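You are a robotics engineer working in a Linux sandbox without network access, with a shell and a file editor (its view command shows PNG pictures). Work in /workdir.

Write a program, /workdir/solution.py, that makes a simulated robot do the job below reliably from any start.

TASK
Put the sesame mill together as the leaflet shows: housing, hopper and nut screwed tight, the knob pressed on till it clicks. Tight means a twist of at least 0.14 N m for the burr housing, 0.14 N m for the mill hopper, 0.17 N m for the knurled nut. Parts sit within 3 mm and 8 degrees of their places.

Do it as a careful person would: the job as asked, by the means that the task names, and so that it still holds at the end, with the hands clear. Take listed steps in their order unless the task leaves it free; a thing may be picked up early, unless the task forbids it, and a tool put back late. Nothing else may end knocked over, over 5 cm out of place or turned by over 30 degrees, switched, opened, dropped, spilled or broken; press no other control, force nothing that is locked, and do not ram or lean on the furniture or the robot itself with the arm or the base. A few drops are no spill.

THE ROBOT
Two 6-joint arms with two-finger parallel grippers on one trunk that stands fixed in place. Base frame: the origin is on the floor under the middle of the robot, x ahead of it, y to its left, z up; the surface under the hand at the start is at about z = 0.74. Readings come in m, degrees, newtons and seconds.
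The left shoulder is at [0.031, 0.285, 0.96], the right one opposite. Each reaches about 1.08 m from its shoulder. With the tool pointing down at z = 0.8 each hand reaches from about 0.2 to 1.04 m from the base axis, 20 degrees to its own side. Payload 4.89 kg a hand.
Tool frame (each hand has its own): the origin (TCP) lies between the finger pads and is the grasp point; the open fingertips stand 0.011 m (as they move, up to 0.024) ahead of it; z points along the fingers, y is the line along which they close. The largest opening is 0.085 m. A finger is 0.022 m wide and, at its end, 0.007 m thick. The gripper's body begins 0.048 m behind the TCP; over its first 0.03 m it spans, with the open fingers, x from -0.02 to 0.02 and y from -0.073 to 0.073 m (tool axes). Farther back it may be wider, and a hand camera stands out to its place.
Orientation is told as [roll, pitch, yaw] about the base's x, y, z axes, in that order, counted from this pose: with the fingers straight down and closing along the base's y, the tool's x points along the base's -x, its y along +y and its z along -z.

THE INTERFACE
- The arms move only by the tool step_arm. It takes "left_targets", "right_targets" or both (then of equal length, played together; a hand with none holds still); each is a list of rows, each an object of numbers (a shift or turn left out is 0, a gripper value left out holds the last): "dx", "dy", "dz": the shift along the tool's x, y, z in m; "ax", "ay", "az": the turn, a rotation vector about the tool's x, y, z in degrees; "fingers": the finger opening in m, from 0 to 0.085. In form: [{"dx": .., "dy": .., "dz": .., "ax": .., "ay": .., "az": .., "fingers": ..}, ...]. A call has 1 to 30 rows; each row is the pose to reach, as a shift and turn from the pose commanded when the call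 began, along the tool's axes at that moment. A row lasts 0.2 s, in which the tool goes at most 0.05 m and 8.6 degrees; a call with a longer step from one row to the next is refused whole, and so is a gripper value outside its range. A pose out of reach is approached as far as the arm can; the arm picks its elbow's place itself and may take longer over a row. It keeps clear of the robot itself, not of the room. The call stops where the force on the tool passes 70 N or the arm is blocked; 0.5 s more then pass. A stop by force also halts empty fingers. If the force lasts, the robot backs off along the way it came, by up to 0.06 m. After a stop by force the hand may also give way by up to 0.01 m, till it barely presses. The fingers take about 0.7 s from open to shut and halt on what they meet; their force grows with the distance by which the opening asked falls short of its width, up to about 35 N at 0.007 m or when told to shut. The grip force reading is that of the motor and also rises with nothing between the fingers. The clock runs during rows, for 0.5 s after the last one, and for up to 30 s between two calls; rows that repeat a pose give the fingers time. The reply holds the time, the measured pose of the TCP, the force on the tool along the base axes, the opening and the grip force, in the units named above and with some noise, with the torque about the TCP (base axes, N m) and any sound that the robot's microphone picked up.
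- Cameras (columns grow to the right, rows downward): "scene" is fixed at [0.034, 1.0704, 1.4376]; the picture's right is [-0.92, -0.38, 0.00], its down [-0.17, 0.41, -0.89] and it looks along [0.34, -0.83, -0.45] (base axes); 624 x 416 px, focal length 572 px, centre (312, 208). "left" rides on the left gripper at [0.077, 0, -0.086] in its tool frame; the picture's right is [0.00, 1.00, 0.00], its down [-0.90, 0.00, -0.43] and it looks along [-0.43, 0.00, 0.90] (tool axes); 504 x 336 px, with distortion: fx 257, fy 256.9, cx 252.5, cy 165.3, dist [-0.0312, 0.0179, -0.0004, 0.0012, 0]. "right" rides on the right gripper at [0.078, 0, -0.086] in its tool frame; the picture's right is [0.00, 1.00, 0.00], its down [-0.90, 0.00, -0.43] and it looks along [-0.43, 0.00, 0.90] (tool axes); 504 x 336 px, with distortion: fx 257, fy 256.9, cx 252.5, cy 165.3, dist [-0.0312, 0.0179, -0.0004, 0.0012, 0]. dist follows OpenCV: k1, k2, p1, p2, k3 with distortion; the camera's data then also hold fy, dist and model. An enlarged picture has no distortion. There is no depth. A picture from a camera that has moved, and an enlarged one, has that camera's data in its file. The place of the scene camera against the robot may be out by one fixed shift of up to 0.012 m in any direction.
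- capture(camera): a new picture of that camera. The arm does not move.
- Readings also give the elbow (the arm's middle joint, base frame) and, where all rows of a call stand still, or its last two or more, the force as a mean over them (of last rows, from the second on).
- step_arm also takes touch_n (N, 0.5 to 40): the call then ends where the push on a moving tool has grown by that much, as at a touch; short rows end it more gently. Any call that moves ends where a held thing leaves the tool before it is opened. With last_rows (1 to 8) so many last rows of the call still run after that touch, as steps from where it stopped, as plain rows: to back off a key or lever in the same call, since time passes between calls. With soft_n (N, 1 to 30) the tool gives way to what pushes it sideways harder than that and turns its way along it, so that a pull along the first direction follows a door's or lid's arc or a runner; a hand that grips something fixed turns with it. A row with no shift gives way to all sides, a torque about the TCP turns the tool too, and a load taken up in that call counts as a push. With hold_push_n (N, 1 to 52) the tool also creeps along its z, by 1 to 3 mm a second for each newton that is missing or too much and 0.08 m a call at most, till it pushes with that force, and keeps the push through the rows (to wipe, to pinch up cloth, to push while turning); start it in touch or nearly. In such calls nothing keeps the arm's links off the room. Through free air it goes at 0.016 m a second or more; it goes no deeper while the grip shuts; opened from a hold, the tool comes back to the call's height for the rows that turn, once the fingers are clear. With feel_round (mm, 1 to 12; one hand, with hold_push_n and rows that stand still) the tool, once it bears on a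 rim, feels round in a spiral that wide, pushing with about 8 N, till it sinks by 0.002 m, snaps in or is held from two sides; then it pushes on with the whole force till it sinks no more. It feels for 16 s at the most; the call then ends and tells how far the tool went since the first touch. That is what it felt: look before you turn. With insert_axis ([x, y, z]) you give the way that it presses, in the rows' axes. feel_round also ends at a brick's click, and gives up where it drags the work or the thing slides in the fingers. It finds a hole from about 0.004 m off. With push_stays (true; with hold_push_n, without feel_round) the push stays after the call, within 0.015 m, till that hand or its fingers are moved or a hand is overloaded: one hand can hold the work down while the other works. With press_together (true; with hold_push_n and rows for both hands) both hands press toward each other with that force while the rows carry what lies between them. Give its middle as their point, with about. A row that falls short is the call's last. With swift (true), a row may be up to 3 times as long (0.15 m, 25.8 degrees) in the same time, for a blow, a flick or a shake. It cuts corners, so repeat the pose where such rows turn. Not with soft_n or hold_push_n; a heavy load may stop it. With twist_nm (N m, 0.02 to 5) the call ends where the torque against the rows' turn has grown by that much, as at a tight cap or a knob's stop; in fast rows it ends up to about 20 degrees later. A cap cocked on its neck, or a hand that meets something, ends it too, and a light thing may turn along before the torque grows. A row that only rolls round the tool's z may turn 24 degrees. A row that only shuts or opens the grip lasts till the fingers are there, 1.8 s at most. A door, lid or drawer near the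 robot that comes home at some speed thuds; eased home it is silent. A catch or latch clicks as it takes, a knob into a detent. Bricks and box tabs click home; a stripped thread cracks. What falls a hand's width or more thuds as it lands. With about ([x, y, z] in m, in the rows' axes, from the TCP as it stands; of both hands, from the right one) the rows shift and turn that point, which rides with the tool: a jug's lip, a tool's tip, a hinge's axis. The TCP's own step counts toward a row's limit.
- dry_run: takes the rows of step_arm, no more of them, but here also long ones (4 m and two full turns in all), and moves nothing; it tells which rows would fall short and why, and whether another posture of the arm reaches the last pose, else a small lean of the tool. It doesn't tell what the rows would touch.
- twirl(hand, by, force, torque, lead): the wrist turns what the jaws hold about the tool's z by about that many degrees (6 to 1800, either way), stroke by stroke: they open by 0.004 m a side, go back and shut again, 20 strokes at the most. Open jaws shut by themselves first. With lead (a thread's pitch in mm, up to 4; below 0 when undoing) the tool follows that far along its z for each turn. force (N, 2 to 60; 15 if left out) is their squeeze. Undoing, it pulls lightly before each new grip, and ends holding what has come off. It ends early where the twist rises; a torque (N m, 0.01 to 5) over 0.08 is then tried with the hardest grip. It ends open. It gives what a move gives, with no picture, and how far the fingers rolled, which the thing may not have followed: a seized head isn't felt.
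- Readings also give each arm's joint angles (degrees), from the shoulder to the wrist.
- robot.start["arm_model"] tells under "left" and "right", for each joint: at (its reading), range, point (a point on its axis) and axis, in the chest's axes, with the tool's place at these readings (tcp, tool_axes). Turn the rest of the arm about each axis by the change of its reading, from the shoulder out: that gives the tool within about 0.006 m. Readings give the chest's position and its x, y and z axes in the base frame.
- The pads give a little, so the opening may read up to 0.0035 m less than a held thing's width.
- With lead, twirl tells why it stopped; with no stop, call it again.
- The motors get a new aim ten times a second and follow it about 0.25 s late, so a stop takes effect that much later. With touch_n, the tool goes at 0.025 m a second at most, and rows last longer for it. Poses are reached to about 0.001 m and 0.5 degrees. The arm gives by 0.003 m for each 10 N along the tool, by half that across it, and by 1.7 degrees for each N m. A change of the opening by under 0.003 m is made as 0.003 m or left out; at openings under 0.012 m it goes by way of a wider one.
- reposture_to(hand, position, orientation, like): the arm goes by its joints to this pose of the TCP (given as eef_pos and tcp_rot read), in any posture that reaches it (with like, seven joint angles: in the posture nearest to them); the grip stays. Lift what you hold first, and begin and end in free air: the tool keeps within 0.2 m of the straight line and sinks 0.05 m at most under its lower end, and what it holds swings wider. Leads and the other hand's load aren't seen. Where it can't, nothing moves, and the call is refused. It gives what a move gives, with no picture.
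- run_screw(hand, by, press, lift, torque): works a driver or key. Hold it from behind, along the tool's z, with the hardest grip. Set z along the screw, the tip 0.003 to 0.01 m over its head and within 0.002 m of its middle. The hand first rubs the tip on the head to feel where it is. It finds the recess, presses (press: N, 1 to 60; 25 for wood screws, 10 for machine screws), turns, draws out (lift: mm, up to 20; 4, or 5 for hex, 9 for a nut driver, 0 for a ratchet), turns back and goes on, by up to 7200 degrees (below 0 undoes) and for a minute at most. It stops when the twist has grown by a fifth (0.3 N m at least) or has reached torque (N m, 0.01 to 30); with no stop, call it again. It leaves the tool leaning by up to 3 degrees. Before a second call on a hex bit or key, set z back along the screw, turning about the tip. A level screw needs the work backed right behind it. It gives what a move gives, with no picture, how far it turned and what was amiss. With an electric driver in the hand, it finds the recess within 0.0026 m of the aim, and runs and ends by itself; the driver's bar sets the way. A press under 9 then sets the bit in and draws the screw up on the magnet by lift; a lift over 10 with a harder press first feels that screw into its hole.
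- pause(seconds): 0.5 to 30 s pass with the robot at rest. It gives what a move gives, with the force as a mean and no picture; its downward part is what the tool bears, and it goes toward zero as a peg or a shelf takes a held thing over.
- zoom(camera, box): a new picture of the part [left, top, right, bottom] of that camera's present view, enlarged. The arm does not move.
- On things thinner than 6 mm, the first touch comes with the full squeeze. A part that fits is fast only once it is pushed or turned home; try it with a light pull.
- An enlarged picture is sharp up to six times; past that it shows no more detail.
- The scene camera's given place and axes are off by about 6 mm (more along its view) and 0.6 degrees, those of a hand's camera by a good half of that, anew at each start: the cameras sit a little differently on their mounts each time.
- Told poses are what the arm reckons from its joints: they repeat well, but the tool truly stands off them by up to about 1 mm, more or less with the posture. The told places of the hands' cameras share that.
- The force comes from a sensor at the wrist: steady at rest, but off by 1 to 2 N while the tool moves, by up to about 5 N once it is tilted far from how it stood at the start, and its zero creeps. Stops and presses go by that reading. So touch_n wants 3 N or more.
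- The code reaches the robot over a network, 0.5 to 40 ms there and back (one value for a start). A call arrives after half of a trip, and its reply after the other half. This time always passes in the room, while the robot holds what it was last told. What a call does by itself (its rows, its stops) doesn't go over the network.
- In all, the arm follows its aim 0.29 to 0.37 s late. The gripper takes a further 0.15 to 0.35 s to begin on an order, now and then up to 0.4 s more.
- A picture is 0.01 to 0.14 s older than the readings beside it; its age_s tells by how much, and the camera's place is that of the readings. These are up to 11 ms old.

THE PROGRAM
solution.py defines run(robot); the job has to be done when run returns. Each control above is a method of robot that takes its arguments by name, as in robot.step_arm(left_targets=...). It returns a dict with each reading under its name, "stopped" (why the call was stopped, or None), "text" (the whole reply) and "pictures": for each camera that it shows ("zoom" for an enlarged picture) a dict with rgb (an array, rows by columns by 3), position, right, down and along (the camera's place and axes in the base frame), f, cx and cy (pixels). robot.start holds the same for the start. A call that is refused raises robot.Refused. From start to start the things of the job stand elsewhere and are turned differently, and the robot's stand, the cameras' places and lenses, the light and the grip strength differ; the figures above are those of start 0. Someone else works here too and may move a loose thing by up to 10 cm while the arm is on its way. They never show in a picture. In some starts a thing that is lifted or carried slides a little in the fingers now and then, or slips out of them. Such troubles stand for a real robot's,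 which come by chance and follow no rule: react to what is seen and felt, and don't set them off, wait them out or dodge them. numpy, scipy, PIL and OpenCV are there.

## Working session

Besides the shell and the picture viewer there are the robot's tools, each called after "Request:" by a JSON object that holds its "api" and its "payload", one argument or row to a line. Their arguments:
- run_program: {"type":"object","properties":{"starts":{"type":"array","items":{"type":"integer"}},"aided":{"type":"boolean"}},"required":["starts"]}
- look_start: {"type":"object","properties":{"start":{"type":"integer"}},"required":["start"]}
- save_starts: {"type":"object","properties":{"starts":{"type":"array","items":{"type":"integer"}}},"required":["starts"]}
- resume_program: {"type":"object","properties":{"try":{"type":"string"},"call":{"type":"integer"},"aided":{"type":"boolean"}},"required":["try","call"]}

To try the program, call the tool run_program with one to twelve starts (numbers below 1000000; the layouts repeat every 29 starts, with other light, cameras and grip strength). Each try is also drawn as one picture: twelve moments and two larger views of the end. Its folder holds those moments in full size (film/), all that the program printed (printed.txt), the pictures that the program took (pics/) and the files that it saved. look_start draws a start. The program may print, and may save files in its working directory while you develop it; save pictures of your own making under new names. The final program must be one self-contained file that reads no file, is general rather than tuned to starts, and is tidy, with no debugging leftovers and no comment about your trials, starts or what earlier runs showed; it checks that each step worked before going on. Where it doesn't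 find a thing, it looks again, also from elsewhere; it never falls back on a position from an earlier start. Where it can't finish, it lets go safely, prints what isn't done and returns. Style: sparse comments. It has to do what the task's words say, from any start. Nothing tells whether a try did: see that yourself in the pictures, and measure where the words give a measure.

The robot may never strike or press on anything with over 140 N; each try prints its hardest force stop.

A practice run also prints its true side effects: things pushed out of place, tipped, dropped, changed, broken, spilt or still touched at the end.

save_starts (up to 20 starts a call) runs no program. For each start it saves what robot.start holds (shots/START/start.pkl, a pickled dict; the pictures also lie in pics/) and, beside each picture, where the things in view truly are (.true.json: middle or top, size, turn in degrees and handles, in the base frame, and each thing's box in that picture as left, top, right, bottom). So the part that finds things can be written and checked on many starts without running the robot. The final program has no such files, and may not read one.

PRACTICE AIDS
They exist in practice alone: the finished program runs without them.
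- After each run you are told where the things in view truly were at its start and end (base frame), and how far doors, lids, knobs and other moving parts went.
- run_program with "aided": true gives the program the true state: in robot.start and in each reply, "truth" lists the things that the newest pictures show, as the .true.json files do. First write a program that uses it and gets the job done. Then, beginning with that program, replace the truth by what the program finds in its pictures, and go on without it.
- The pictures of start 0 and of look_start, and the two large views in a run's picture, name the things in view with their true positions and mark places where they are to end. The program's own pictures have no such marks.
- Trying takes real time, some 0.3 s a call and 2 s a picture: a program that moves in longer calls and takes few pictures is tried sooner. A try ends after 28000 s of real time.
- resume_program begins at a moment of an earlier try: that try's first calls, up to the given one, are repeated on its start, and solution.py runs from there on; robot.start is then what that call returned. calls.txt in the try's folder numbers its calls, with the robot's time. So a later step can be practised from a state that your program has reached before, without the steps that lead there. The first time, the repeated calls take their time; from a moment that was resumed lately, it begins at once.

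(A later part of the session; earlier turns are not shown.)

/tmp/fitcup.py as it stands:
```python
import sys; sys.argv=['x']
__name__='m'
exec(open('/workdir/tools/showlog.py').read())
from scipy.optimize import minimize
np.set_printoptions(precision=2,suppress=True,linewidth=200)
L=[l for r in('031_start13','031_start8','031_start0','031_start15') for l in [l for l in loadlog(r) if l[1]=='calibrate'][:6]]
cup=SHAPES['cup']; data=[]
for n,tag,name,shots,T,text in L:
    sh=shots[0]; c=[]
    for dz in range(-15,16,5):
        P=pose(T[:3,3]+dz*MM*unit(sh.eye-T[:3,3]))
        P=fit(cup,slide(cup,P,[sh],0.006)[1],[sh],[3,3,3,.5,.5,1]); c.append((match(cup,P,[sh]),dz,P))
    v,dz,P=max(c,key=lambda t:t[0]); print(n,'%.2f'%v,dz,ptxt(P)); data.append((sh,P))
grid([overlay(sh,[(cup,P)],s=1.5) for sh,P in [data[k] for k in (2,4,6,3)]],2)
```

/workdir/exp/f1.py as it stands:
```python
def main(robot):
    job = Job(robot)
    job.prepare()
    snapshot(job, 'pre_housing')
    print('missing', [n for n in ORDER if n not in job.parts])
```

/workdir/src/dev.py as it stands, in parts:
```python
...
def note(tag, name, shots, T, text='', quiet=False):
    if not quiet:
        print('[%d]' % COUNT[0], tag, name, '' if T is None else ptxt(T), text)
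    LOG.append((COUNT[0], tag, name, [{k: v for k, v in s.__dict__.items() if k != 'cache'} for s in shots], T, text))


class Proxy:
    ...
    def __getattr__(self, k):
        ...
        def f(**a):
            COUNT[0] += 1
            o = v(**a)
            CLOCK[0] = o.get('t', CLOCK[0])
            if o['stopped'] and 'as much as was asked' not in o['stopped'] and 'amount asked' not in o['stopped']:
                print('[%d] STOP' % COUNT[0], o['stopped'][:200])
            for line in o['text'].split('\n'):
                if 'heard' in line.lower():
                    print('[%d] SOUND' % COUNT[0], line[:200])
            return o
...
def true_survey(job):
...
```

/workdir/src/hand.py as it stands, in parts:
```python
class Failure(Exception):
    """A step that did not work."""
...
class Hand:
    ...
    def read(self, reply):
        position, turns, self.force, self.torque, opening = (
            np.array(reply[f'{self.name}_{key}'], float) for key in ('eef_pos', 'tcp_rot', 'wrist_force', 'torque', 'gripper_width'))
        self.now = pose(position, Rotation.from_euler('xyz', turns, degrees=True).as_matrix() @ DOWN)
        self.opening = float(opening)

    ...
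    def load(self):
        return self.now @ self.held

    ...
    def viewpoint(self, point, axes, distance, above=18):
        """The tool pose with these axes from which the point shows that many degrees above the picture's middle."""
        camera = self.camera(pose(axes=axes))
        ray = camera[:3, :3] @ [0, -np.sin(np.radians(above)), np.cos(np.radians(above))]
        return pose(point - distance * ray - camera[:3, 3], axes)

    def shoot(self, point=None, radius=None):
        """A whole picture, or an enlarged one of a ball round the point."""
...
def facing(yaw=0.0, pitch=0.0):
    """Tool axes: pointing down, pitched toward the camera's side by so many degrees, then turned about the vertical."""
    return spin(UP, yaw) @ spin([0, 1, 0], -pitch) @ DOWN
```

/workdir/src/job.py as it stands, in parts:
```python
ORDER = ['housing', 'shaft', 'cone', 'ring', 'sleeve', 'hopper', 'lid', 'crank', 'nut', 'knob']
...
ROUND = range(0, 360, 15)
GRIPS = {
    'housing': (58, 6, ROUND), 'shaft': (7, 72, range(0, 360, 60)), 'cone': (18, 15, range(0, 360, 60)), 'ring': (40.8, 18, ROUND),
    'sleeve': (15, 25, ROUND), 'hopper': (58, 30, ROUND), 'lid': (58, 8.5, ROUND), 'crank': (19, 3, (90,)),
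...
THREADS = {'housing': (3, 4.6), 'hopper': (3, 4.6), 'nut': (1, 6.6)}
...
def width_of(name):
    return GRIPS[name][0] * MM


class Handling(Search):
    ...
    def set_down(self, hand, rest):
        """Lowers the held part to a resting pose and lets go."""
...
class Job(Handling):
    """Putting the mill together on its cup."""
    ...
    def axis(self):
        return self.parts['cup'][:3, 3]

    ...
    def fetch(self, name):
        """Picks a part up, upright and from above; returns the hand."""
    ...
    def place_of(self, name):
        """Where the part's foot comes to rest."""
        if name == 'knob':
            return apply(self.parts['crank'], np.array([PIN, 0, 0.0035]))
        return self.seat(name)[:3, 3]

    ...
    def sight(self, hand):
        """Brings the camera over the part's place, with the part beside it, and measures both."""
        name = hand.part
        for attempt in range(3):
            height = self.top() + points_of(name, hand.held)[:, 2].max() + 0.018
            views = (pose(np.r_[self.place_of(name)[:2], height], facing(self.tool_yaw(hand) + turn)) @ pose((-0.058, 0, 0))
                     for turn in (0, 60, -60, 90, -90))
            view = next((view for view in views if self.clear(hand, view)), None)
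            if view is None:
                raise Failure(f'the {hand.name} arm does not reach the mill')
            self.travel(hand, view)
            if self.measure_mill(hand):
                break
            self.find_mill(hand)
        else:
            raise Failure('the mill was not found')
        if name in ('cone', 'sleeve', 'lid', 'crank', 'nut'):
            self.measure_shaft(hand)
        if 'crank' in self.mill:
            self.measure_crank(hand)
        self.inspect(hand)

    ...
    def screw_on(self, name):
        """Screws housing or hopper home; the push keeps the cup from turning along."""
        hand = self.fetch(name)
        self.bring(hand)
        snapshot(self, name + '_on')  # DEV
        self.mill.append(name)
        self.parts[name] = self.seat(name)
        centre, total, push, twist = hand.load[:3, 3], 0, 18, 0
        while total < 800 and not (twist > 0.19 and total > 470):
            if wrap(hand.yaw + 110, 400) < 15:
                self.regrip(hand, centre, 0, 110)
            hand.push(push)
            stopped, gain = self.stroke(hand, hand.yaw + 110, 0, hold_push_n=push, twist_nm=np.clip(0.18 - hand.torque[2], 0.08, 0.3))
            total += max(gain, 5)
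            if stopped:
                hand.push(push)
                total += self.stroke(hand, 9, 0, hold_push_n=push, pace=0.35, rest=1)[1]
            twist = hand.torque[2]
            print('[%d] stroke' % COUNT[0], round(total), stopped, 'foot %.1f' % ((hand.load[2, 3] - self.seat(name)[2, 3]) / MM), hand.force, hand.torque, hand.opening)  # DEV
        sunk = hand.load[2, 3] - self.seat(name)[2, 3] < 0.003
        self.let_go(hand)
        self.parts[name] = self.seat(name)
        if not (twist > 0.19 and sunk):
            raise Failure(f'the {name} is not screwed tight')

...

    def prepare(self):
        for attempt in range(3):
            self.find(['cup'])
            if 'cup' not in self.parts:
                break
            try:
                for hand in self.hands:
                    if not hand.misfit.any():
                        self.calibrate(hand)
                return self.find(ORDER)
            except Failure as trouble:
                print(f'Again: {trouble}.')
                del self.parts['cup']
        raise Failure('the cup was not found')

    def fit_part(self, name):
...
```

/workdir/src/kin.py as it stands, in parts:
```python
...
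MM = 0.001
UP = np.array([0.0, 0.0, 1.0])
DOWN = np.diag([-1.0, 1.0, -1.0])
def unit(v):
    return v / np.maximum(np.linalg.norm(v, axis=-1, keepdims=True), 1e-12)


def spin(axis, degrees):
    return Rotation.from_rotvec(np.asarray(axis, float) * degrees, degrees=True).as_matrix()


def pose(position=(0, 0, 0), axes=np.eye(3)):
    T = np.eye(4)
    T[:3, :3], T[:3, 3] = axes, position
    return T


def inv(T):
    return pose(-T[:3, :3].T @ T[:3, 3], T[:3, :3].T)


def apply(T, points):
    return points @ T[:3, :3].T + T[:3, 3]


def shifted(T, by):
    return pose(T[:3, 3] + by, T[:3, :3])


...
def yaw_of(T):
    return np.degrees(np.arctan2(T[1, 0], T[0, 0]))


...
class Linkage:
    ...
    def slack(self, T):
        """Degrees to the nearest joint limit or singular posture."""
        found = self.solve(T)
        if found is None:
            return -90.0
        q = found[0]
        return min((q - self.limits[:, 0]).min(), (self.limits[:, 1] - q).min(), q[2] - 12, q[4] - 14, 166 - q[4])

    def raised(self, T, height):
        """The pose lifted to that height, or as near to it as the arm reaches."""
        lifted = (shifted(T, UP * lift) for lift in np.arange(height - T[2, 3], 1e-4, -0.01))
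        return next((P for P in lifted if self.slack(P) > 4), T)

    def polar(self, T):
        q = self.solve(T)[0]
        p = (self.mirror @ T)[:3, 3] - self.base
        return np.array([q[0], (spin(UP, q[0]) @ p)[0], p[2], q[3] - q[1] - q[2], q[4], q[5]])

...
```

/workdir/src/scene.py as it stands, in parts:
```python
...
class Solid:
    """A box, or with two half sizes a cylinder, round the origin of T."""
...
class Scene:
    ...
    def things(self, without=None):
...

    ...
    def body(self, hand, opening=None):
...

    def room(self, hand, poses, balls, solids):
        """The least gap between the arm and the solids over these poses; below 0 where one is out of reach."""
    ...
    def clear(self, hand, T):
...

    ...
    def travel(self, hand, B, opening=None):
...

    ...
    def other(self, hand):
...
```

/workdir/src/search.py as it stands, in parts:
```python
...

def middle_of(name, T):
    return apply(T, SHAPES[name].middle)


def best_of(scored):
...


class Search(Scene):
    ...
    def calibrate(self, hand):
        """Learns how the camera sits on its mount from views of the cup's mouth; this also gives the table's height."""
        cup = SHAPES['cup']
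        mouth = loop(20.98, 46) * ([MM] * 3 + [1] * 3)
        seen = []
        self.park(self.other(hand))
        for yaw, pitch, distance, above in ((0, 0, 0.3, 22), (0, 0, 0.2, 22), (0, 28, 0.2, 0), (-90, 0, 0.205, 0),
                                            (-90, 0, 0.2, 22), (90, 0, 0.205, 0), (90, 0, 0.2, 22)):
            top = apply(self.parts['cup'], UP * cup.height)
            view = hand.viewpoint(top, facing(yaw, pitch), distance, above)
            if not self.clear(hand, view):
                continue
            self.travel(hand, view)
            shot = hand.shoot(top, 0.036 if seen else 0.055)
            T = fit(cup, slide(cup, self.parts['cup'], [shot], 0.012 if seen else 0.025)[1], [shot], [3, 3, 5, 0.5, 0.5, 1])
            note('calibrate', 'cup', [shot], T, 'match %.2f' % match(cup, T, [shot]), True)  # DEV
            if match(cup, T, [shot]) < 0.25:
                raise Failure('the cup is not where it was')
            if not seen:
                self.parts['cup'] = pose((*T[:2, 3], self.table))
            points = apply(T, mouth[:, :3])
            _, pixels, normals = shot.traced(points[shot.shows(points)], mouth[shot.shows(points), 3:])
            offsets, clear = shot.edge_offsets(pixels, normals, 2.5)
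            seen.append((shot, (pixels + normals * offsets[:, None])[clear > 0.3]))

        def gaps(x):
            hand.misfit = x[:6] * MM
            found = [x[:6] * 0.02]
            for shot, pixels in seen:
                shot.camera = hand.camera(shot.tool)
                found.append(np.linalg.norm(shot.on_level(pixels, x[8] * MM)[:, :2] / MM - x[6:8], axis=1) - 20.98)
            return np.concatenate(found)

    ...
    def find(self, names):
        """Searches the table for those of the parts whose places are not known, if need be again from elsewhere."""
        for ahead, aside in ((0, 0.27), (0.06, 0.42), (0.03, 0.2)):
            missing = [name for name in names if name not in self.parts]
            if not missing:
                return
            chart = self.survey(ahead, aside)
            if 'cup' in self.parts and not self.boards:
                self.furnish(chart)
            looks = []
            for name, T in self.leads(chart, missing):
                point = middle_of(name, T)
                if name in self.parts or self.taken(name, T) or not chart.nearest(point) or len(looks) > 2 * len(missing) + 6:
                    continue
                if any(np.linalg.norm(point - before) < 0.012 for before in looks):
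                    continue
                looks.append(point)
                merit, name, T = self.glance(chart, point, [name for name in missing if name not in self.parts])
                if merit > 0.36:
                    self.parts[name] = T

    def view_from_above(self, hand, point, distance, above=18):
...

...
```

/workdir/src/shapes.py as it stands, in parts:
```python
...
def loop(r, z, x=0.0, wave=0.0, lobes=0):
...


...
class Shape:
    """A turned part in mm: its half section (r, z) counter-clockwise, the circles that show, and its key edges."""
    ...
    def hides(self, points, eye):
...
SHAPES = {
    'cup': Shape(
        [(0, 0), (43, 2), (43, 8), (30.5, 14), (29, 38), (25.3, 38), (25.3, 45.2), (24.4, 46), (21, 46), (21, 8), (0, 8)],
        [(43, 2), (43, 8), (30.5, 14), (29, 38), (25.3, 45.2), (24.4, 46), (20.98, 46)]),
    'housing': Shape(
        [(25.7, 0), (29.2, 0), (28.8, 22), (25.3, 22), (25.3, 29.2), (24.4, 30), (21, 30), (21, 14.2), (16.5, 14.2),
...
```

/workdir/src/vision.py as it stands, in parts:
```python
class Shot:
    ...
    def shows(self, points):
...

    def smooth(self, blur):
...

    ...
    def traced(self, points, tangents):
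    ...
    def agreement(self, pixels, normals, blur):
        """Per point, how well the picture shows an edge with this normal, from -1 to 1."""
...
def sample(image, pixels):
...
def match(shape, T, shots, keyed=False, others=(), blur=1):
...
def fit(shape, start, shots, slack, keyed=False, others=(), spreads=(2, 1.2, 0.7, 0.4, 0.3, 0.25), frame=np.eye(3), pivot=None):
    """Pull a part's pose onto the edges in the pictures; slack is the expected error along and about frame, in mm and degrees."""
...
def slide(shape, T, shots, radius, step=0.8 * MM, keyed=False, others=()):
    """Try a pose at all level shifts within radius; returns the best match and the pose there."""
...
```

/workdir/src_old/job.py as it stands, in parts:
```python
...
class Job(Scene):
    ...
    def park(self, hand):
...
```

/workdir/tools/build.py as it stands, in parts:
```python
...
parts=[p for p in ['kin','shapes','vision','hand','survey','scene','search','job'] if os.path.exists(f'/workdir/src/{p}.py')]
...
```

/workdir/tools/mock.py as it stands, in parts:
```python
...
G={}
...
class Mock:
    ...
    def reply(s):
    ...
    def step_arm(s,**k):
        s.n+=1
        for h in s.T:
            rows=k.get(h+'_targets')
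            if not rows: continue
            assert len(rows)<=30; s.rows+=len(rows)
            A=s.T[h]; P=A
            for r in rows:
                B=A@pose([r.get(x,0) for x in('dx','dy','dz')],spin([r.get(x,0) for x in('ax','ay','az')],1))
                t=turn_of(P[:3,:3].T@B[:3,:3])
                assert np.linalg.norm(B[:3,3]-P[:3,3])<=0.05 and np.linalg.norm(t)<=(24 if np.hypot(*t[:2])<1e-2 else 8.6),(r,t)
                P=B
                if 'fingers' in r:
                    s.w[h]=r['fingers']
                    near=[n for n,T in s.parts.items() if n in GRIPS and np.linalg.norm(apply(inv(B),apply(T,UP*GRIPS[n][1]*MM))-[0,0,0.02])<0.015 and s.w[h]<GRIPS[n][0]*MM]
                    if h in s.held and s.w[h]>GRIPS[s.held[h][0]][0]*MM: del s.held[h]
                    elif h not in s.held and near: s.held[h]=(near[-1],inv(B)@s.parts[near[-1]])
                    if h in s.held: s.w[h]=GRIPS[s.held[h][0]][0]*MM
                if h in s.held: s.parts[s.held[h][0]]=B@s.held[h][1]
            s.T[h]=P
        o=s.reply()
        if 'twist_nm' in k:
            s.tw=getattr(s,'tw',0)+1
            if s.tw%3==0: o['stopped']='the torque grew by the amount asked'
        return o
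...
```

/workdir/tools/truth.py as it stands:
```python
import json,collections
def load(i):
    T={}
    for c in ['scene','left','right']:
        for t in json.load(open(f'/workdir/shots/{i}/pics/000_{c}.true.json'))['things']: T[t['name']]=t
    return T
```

View /tmp/m.png

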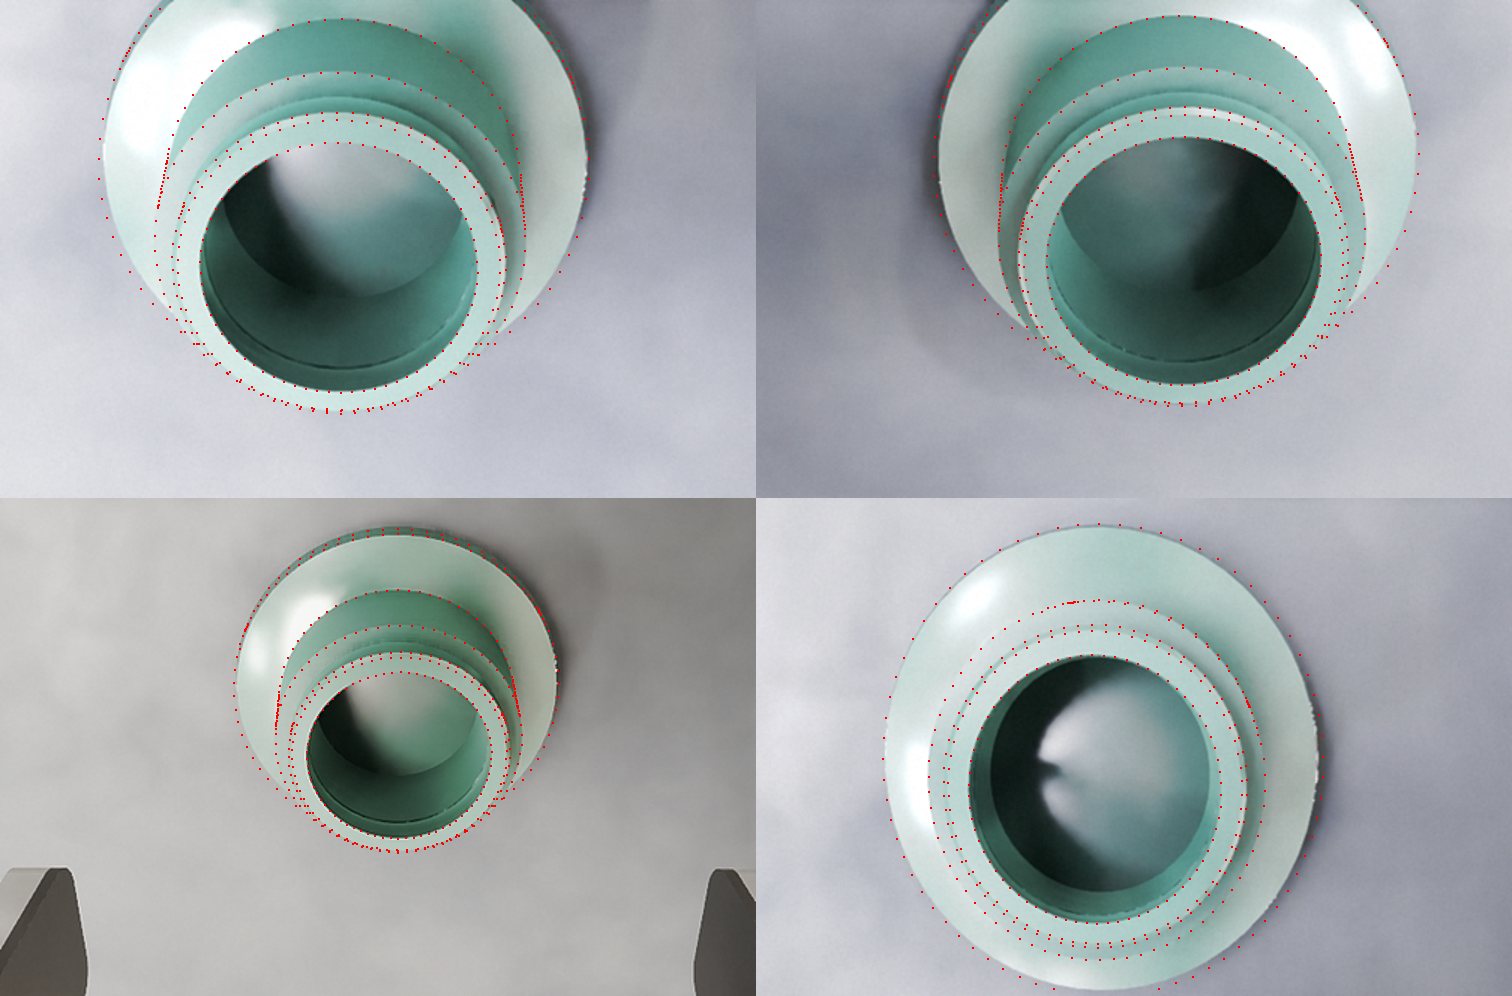

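```bash
cd /workdir && cat >> /tmp/fitcup.py <<'EOF'
def score(r,z):
    k=loop(r,z)*([MM]*3+[1]*3); v=[]
    for sh,P in data:
        pts=apply(P,k[:,:3]); seen=sh.shows(pts)&~SM.hides(k[:,:3],apply(inv(P),sh.eye))
        v.append(sh.agreement(*sh.traced(pts[seen],(k[:,3:]@P[:3,:3].T)[seen])[1:],1))
        _,px,n=sh.traced(pts[seen],(k[:,3:]@P[:3,:3].T)[seen]); s=sh.smooth(1)
        v[-1]=np.sqrt(np.linalg.norm(sample(s,px+.7*n)-sample(s,px-.7*n),axis=1)) if len(px) else np.zeros(0)
    v=np.concatenate(v); return v.mean() if len(v) else 0
SM=Shape([(0,0),(38,0),(38,6),(29,14),(28,38),(25,38),(25,45),(21,45.5),(21,8),(0,8)],[(1,1)])
for zs,rs in((np.arange(0,10,1.),np.arange(40.5,44,.5)),(np.arange(12,17,1.),np.arange(29,32,.5)),(np.arange(36,41,1.),np.arange(25,30,.5))):
    print('    ',rs)
    for z in zs: print(z,np.array([score(r,z) for r in rs]))
EOF
python /tmp/fitcup.py | tail -24; cat > /tmp/reach.py <<'EOF'
import sys; sys.argv=['x']
exec(open('/workdir/tools/mock.py').read().split("if __name__")[0])
for i in (8,10,15):
    m=Mock(i); job=Job(m); c=m.parts['cup'][:3,3]; top=c+UP*0.046
    for h in job.hands:
        print(i,h.name,h.links.limits.tolist() if i==8 else '')
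        print('  ',[(v,round(h.links.slack(h.viewpoint(top,facing(*v[:2]),*v[2:]))),round(job.room(h,[h.viewpoint(top,facing(*v[:2]),*v[2:])],job.body(h),job.things())*1000)) for v in ((0,28,.25,10),(0,0,.2,22),(-90,0,.205,0),(-90,0,.2,22),(90,0,.205,0),(90,0,.2,22),(0,15,.2,22),(45,20,.22,15),(-45,20,.22,15))])
EOF
python /tmp/reach.py
```

```text
28 0.70 5 411.7 24.1 734.9 tilt 1.2 yaw 0.0
     [40.5 41.  41.5 42.  42.5 43.  43.5]
0.0 [1.36 1.44 1.54 1.93 2.71 3.14 3.05]
1.0 [1.33 1.4  1.55 2.14 2.9  3.21 3.14]
2.0 [1.3  1.36 1.57 2.39 3.11 3.26 3.22]
3.0 [1.29 1.32 1.61 2.64 3.32 3.32 3.3 ]
4.0 [1.28 1.29 1.71 2.88 3.58 3.39 3.23]
5.0 [1.27 1.31 1.88 3.12 3.83 3.46 2.97]
6.0 [1.26 1.36 2.08 3.37 4.01 3.4  2.6 ]
7.0 [1.25 1.46 2.38 3.61 3.95 3.17 2.32]
8.0 [1.28 1.68 2.78 3.74 3.73 2.96 2.15]
9.0 [1.33 2.02 3.13 3.68 3.45 2.71 2.11]
     [29.  29.5 30.  30.5 31.  31.5]
12.0 [0.   0.   0.   3.09 2.3  2.05]
13.0 [0.   1.81 3.03 3.35 2.33 2.03]
14.0 [1.58 1.66 2.72 3.5  2.45 2.03]
15.0 [1.53 1.64 2.49 3.46 2.61 2.06]
16.0 [1.51 1.63 2.42 3.19 2.71 2.15]
     [25.  25.5 26.  26.5 27.  27.5 28.  28.5 29.  29.5]
36.0 [0.   0.   0.   0.   0.   0.   1.79 2.   2.76 2.67]
37.0 [0.   0.   0.   0.   0.   0.   1.84 1.76 3.16 2.55]
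38.0 [3.5  3.16 3.4  2.77 2.2  1.99 1.81 1.77 3.42 2.28]
39.0 [2.93 3.66 3.23 2.7  2.09 1.96 1.81 2.22 3.07 2.02]
40.0 [3.1  3.7  3.1  2.49 2.06 2.02 1.92 2.45 2.56 1.85]
8 left [[-170.0, 170.0], [-95.0, 112.0], [2.0, 164.0], [-66.0, 273.0], [-170.0, 170.0], [-175.0, 175.0]]
   [((0, 28, 0.25, 10), 64, 64), ((0, 0, 0.2, 22), -90, -1000), ((-90, 0, 0.205, 0), 18, 25), ((-90, 0, 0.2, 22), -90, -1000), ((90, 0, 0.205, 0), 13, 25), ((90, 0, 0.2, 22), 27, 40), ((0, 15, 0.2, 22), 28, 50), ((45, 20, 0.22, 15), 27, 58), ((-45, 20, 0.22, 15), 47, 58)]
8 right [[-170.0, 170.0], [-95.0, 112.0], [2.0, 164.0], [-66.0, 273.0], [-170.0, 170.0], [-175.0, 175.0]]
   [((0, 28, 0.25, 10), 57, 63), ((0, 0, 0.2, 22), -90, -1000), ((-90, 0, 0.205, 0), -90, -1000), ((-90, 0, 0.2, 22), 17, 39), ((90, 0, 0.205, 0), 2, -1000), ((90, 0, 0.2, 22), -90, -1000), ((0, 15, 0.2, 22), 16, 49), ((45, 20, 0.22, 15), 41, 57), ((-45, 20, 0.22, 15), 11, 57)]
10 left 
   [((0, 28, 0.25, 10), 62, 64), ((0, 0, 0.2, 22), 46, 40), ((-90, 0, 0.205, 0), 63, 25), ((-90, 0, 0.2, 22), 52, 40), ((90, 0, 0.205, 0), 60, 25), ((90, 0, 0.2, 22), 67, 40), ((0, 15, 0.2, 22), 67, 50), ((45, 20, 0.22, 15), 57, 58), ((-45, 20, 0.22, 15), 67, 58)]
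10 right 
   [((0, 28, 0.25, 10), 61, 62), ((0, 0, 0.2, 22), 34, 38), ((-90, 0, 0.205, 0), 49, 24), ((-90, 0, 0.2, 22), 59, 38), ((90, 0, 0.205, 0), 53, 24), ((90, 0, 0.2, 22), 39, 38), ((0, 15, 0.2, 22), 57, 49), ((45, 20, 0.22, 15), 69, 56), ((-45, 20, 0.22, 15), 53, 56)]
15 left 
   [((0, 28, 0.25, 10), 35, 64), ((0, 0, 0.2, 22), 59, 40), ((-90, 0, 0.205, 0), 49, 25), ((-90, 0, 0.2, 22), 60, 40), ((90, 0, 0.205, 0), 50, 25), ((90, 0, 0.2, 22), 45, 40), ((0, 15, 0.2, 22), 48, 50), ((45, 20, 0.22, 15), 54, 58), ((-45, 20, 0.22, 15), 36, 58)]
15 right 
   [((0, 28, 0.25, 10), 41, 63), ((0, 0, 0.2, 22), 64, 39), ((-90, 0, 0.205, 0), 47, 24), ((-90, 0, 0.2, 22), 49, 39), ((90, 0, 0.205, 0), 55, 24), ((90, 0, 0.2, 22), 66, 39), ((0, 15, 0.2, 22), 53, 50), ((45, 20, 0.22, 15), 42, 58), ((-45, 20, 0.22, 15), 56, 58)]
```

```bash
cd /workdir && python - <<'EOF'
p='/workdir/src/shapes.py'; s=open(p).read()
s=s.replace("""        [(0, 0), (43, 2), (43, 8), (30.5, 14), (29, 38),""","""        [(0, 0), (42.8, 0), (42.4, 6.5), (30.5, 14), (29, 38),""")
s=s.replace("""[(43, 2), (43, 8), (30.5, 14), (29, 38), (25.3, 45.2)""","""[(42.9, 0.5), (42.4, 6.5), (30.5, 14), (29, 38), (25.3, 45.2)""")
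open(p,'w').write(s)

p='/workdir/src/search.py'; s=open(p).read()
a=s.index("        seen = []\n"); b=s.index("            points = apply(T, mouth[:, :3])")
s=s[:a]+'''        seen, T = [], self.parts['cup']
        self.park(self.other(hand))
        for yaw, pitch, distance, above in CALIBRATION_VIEWS:
            top = apply(self.parts['cup'], UP * cup.height)
            view = hand.viewpoint(top, facing(yaw, pitch), distance, above)
            if len(seen) == 6 or not self.clear(hand, view):
                continue
            self.travel(hand, view)
            shot = hand.shoot(top, 0.04 if seen else 0.055)
            starts = (shifted(self.parts['cup'], unit(shot.eye - top) * nearer * MM) for nearer in range(-15, 16, 5))
            poses = (fit(cup, slide(cup, T, [shot], 0.022, 0.001)[1], [shot], [3, 3, 3, 0.5, 0.5, 1]) for T in starts)
            quality, T = best_of((match(cup, T, [shot]), T) for T in poses)
            note('calibrate', 'cup', [shot], T, 'match %.2f' % quality, quality > 0.5)  # DEV
            if quality < 0.35:
                raise Failure('the cup is not where it was')
            if not seen:
                self.parts['cup'] = pose((*T[:2, 3], self.table))
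'''+s[b:]
s=s.replace("seen, T = [], self.parts['cup']","seen = []")
s=s.replace("found = [x[:6] * 0.02]","found = [x[:6] * 0.03, [0.1 * (x[8] - top[2] / MM)]]")
s=s.replace("""

def middle_of""","""
# yaw, pitch, distance and angle above the picture's middle; the first six within reach are used
CALIBRATION_VIEWS = ((0, 28, 0.25, 10), (0, 0, 0.2, 22), (-90, 0, 0.205, 0), (-90, 0, 0.2, 22), (90, 0, 0.205, 0), (90, 0, 0.2, 22),
                     (0, 15, 0.2, 22), (45, 20, 0.22, 15), (-45, 20, 0.22, 15), (0, 10, 0.22, 0), (-60, 20, 0.24, 0), (60, 20, 0.24, 0))


def middle_of""",1)
s=s.replace("""                if merit > 0.36:
                    self.parts[name] = T""","""                if merit > 0.36:
                    self.parts[name] = pose((*T[:2, 3], self.table)) if name == 'cup' else T""")
open(p,'w').write(s)

p='/workdir/src/kin.py'; s=open(p).read()
a=s.index("    def raised("); b=s.index("    def polar(")
s=s[:a]+'''    def raised(self, T, height):
        """The pose lifted to that height, leaning outward if need be, or as near to it as the arm reaches."""
        across = unit(np.cross(T[:3, 3] - self.mirror[:3, :3] @ self.base, UP))
        lifted = (pose(T[:3, 3] + UP * lift, spin(across, lean) @ T[:3, :3]) for lift in np.arange(height - T[2, 3], 1e-4, -0.01) for lean in (0, 4, 8, 14))
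        return next((P for P in lifted if self.slack(P) > 4), T)

'''+s[b:]
open(p,'w').write(s)

p='/workdir/src/job.py'; s=open(p).read()
s=s.replace("""    'housing': (58, 6, ROUND), 'shaft'""","""    'cup': (59, 24, ROUND), 'housing': (58, 6, ROUND), 'shaft'""")
s=s.replace("for turn in (0, 60, -60, 90, -90))","for turn in (0, 60, -60, 90, -90, 120, -120, 180))")
s=s.replace("""    def prepare(self):""","""    def draw_near(self):
        \"\"\"Brings a cup that stands at the edge of the arms' reach a little nearer.\"\"\"
        if min(hand.links.slack(pose(self.axis + UP * 0.19, DOWN)) for hand in self.hands) < 15:
            self.set_down(self.fetch('cup'), shifted(self.origins['cup'], -0.04 * unit(self.origins['cup'][:3, 3] * [1, 1, 0])))
            self.parts['cup'] = pose((*self.axis[:2], self.table))

    def prepare(self):""")
s=s.replace("""                return self.find(ORDER)
""","""                self.find(ORDER)
                return self.draw_near()
""")
open(p,'w').write(s)
EOF
cat > tools/geo.py <<'EOF'
"""geometric dry run with true places and stubbed vision: finds reach and route failures"""
import sys, time
args=sys.argv[1:]; sys.argv=['x']
exec(open('/workdir/tools/mock.py').read().split("if __name__")[0])
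import io, contextlib
class M2(Mock):
    def step_arm(s,**k):
        job=s.job; h=next(h for h in job.hands if h.name+'_targets' in k); A=s.T[h.name]; y0=yaw_of(A@pose(axes=DOWN))
        for r in k[h.name+'_targets']:
            B=A@pose([r.get(x,0) for x in('dx','dy','dz')],spin([r.get(x,0) for x in('ax','ay','az')],1))
            sl=h.links.slack(B)
            if sl<s.low[0]: s.low=(sl,s.step,h.name,B[:3,3].round(3).tolist())
            if job.boards and sl>=2:
                g=job.room(h,[B],job.body(h),job.fixtures[:2])
                if g<s.gap[0]: s.gap=(g,s.step)
        o=Mock.step_arm(s,**{a:b for a,b in k.items() if a!='twist_nm'})
        r=k[h.name+'_targets'][-1]
        if 'fingers' in r:
            s.w[h.name]=r['fingers'] if r['fingers']>0 else width_of(s.want)
        if 'touch_n' in k and h.part and h.part!='cup':
            place=job.place_of(h.part); L=s.T[h.name]@h.held
            stop=place[2]+(THREADS[h.part][1]*MM if h.part in THREADS else 0)
            if np.linalg.norm(L[:2,3]-place[:2])<0.005 and L[2,3]<stop:
                s.T[h.name]=shifted(s.T[h.name],UP*(stop-L[2,3])); s.turn=0
                o=s.reply(); o['stopped']='as much as was asked'; return o
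        o=s.reply()
        if 'touch_n' in k and s.step=='knob' and not h.part: o['stopped']='as much as was asked' if s.w[h.name]<0.02 else None
        if 'hold_push_n' in k and s.step=='knob': o['text']='heard: snap'
        if h.part in THREADS and h.part in job.mill:
            if 'twist_nm' in k:
                s.turn+=(y0-yaw_of(s.T[h.name]@pose(axes=DOWN))+30)%360-30
                if s.turn>(2400 if h.part=='nut' else 530):
                    o['stopped']='amount asked'
                    if h.part!='nut': h.held=h.held@pose((0,0,-0.004))
            if s.turn>(2400 if h.part=='nut' else 530): o[h.name+'_torque']=[0,0,0.25]
        return o
for i in (map(int,args) if args else range(29)):
    m=M2(i); job=Job(m); m.job=job; m.low=(99,); m.gap=(9,); m.turn=0; m.step='prep'; t=time.time()
    G['TRUTH']=[load(i)]; G['snapshot']=lambda *a:None
    m.start['truth']=list(load(i).values())
    try: true_survey(job)
    except KeyError:
        job.fixtures=[Solid(pose((1.087,0.095,0.873),spin([0,1,0],36))@pose((0.1,0,0)),0.1,0.21,0.165),Solid(pose((2.277,0,1)),1,3,3)]
    def locate(hand,name):
        middle=middle_of(name,job.parts[name]); top=middle+UP*SHAPES[name].height/2*abs(job.parts[name][2,2])
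        job.travel(hand,job.view_from_above(hand,top,0.165)); job.travel(hand,job.view_from_above(hand,middle,0.19+(0.054 if name=='shaft' else 0),-3)); m.want=name
    job.locate=locate; job.measure_mill=lambda h:True; job.measure_shaft=job.measure_crank=job.inspect=lambda h:None; job.confirm=lambda h,n:None
    out=io.StringIO()
    try:
        with contextlib.redirect_stdout(out):
            job.draw_near()
            for name in ORDER:
                m.step=name; job.fit_part(name)
            for h in job.hands: job.park(h)
        res='ok'
    except Failure as e: res='FAIL %s %s'%(m.step,e)
    L=out.getvalue().split('\n')
    print(i,res,'rows',m.rows,'calls',m.n,'slack',np.round(m.low[0]),m.low[1:],'leaflet %.0f'%(m.gap[0]*1000),m.gap[1:],[l.split()[2]+l.split()[5] for l in L if 'gripped' in l and 'merit' in l and float(l.split()[5])<12],[l for l in L if 'Again' in l][:2],'%.0fs'%(time.time()-t),flush=True)
EOF
python tools/build.py --exp exp/f1.py; timeout 560 python tools/geo.py 0 8 15 12 13
```

```text
0 ok rows 1763 calls 249 slack 5.0 ('lid', 'right', [0.24, -0.208, 0.767]) leaflet 42 ('sleeve',) [] [] 10s
8 ok rows 1957 calls 261 slack -90.0 ('knob', 'right', [0.807, 0.093, 0.924]) leaflet 44 ('ring',) [] [] 10s
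15 ok rows 1733 calls 250 slack 7.0 ('hopper', 'right', [0.282, -0.247, 0.795]) leaflet 19 ('housing',) [] [] 9s
12 ok rows 1820 calls 261 slack -4.0 ('lid', 'right', [0.28, -0.411, 0.776]) leaflet 29 ('hopper',) ['lid-997.8'] [] 12s
13 ok rows 1752 calls 250 slack 11.0 ('knob', 'right', [0.732, 0.143, 0.948]) leaflet 44 ('ring',) [] [] 10s
```

```bash
cd /workdir && ls && wc -l src/*.py
```

```text
exp
geo18.pkl
pics
runs
shots
solution.py
src
src_old
start0
tools
   97 src/dev.py
   28 src/devmove.py
  122 src/hand.py
  480 src/job.py
  141 src/kin.py
  118 src/scene.py
  191 src/search.py
  134 src/shapes.py
   87 src/survey.py
  153 src/vision.py
 1551 total
```

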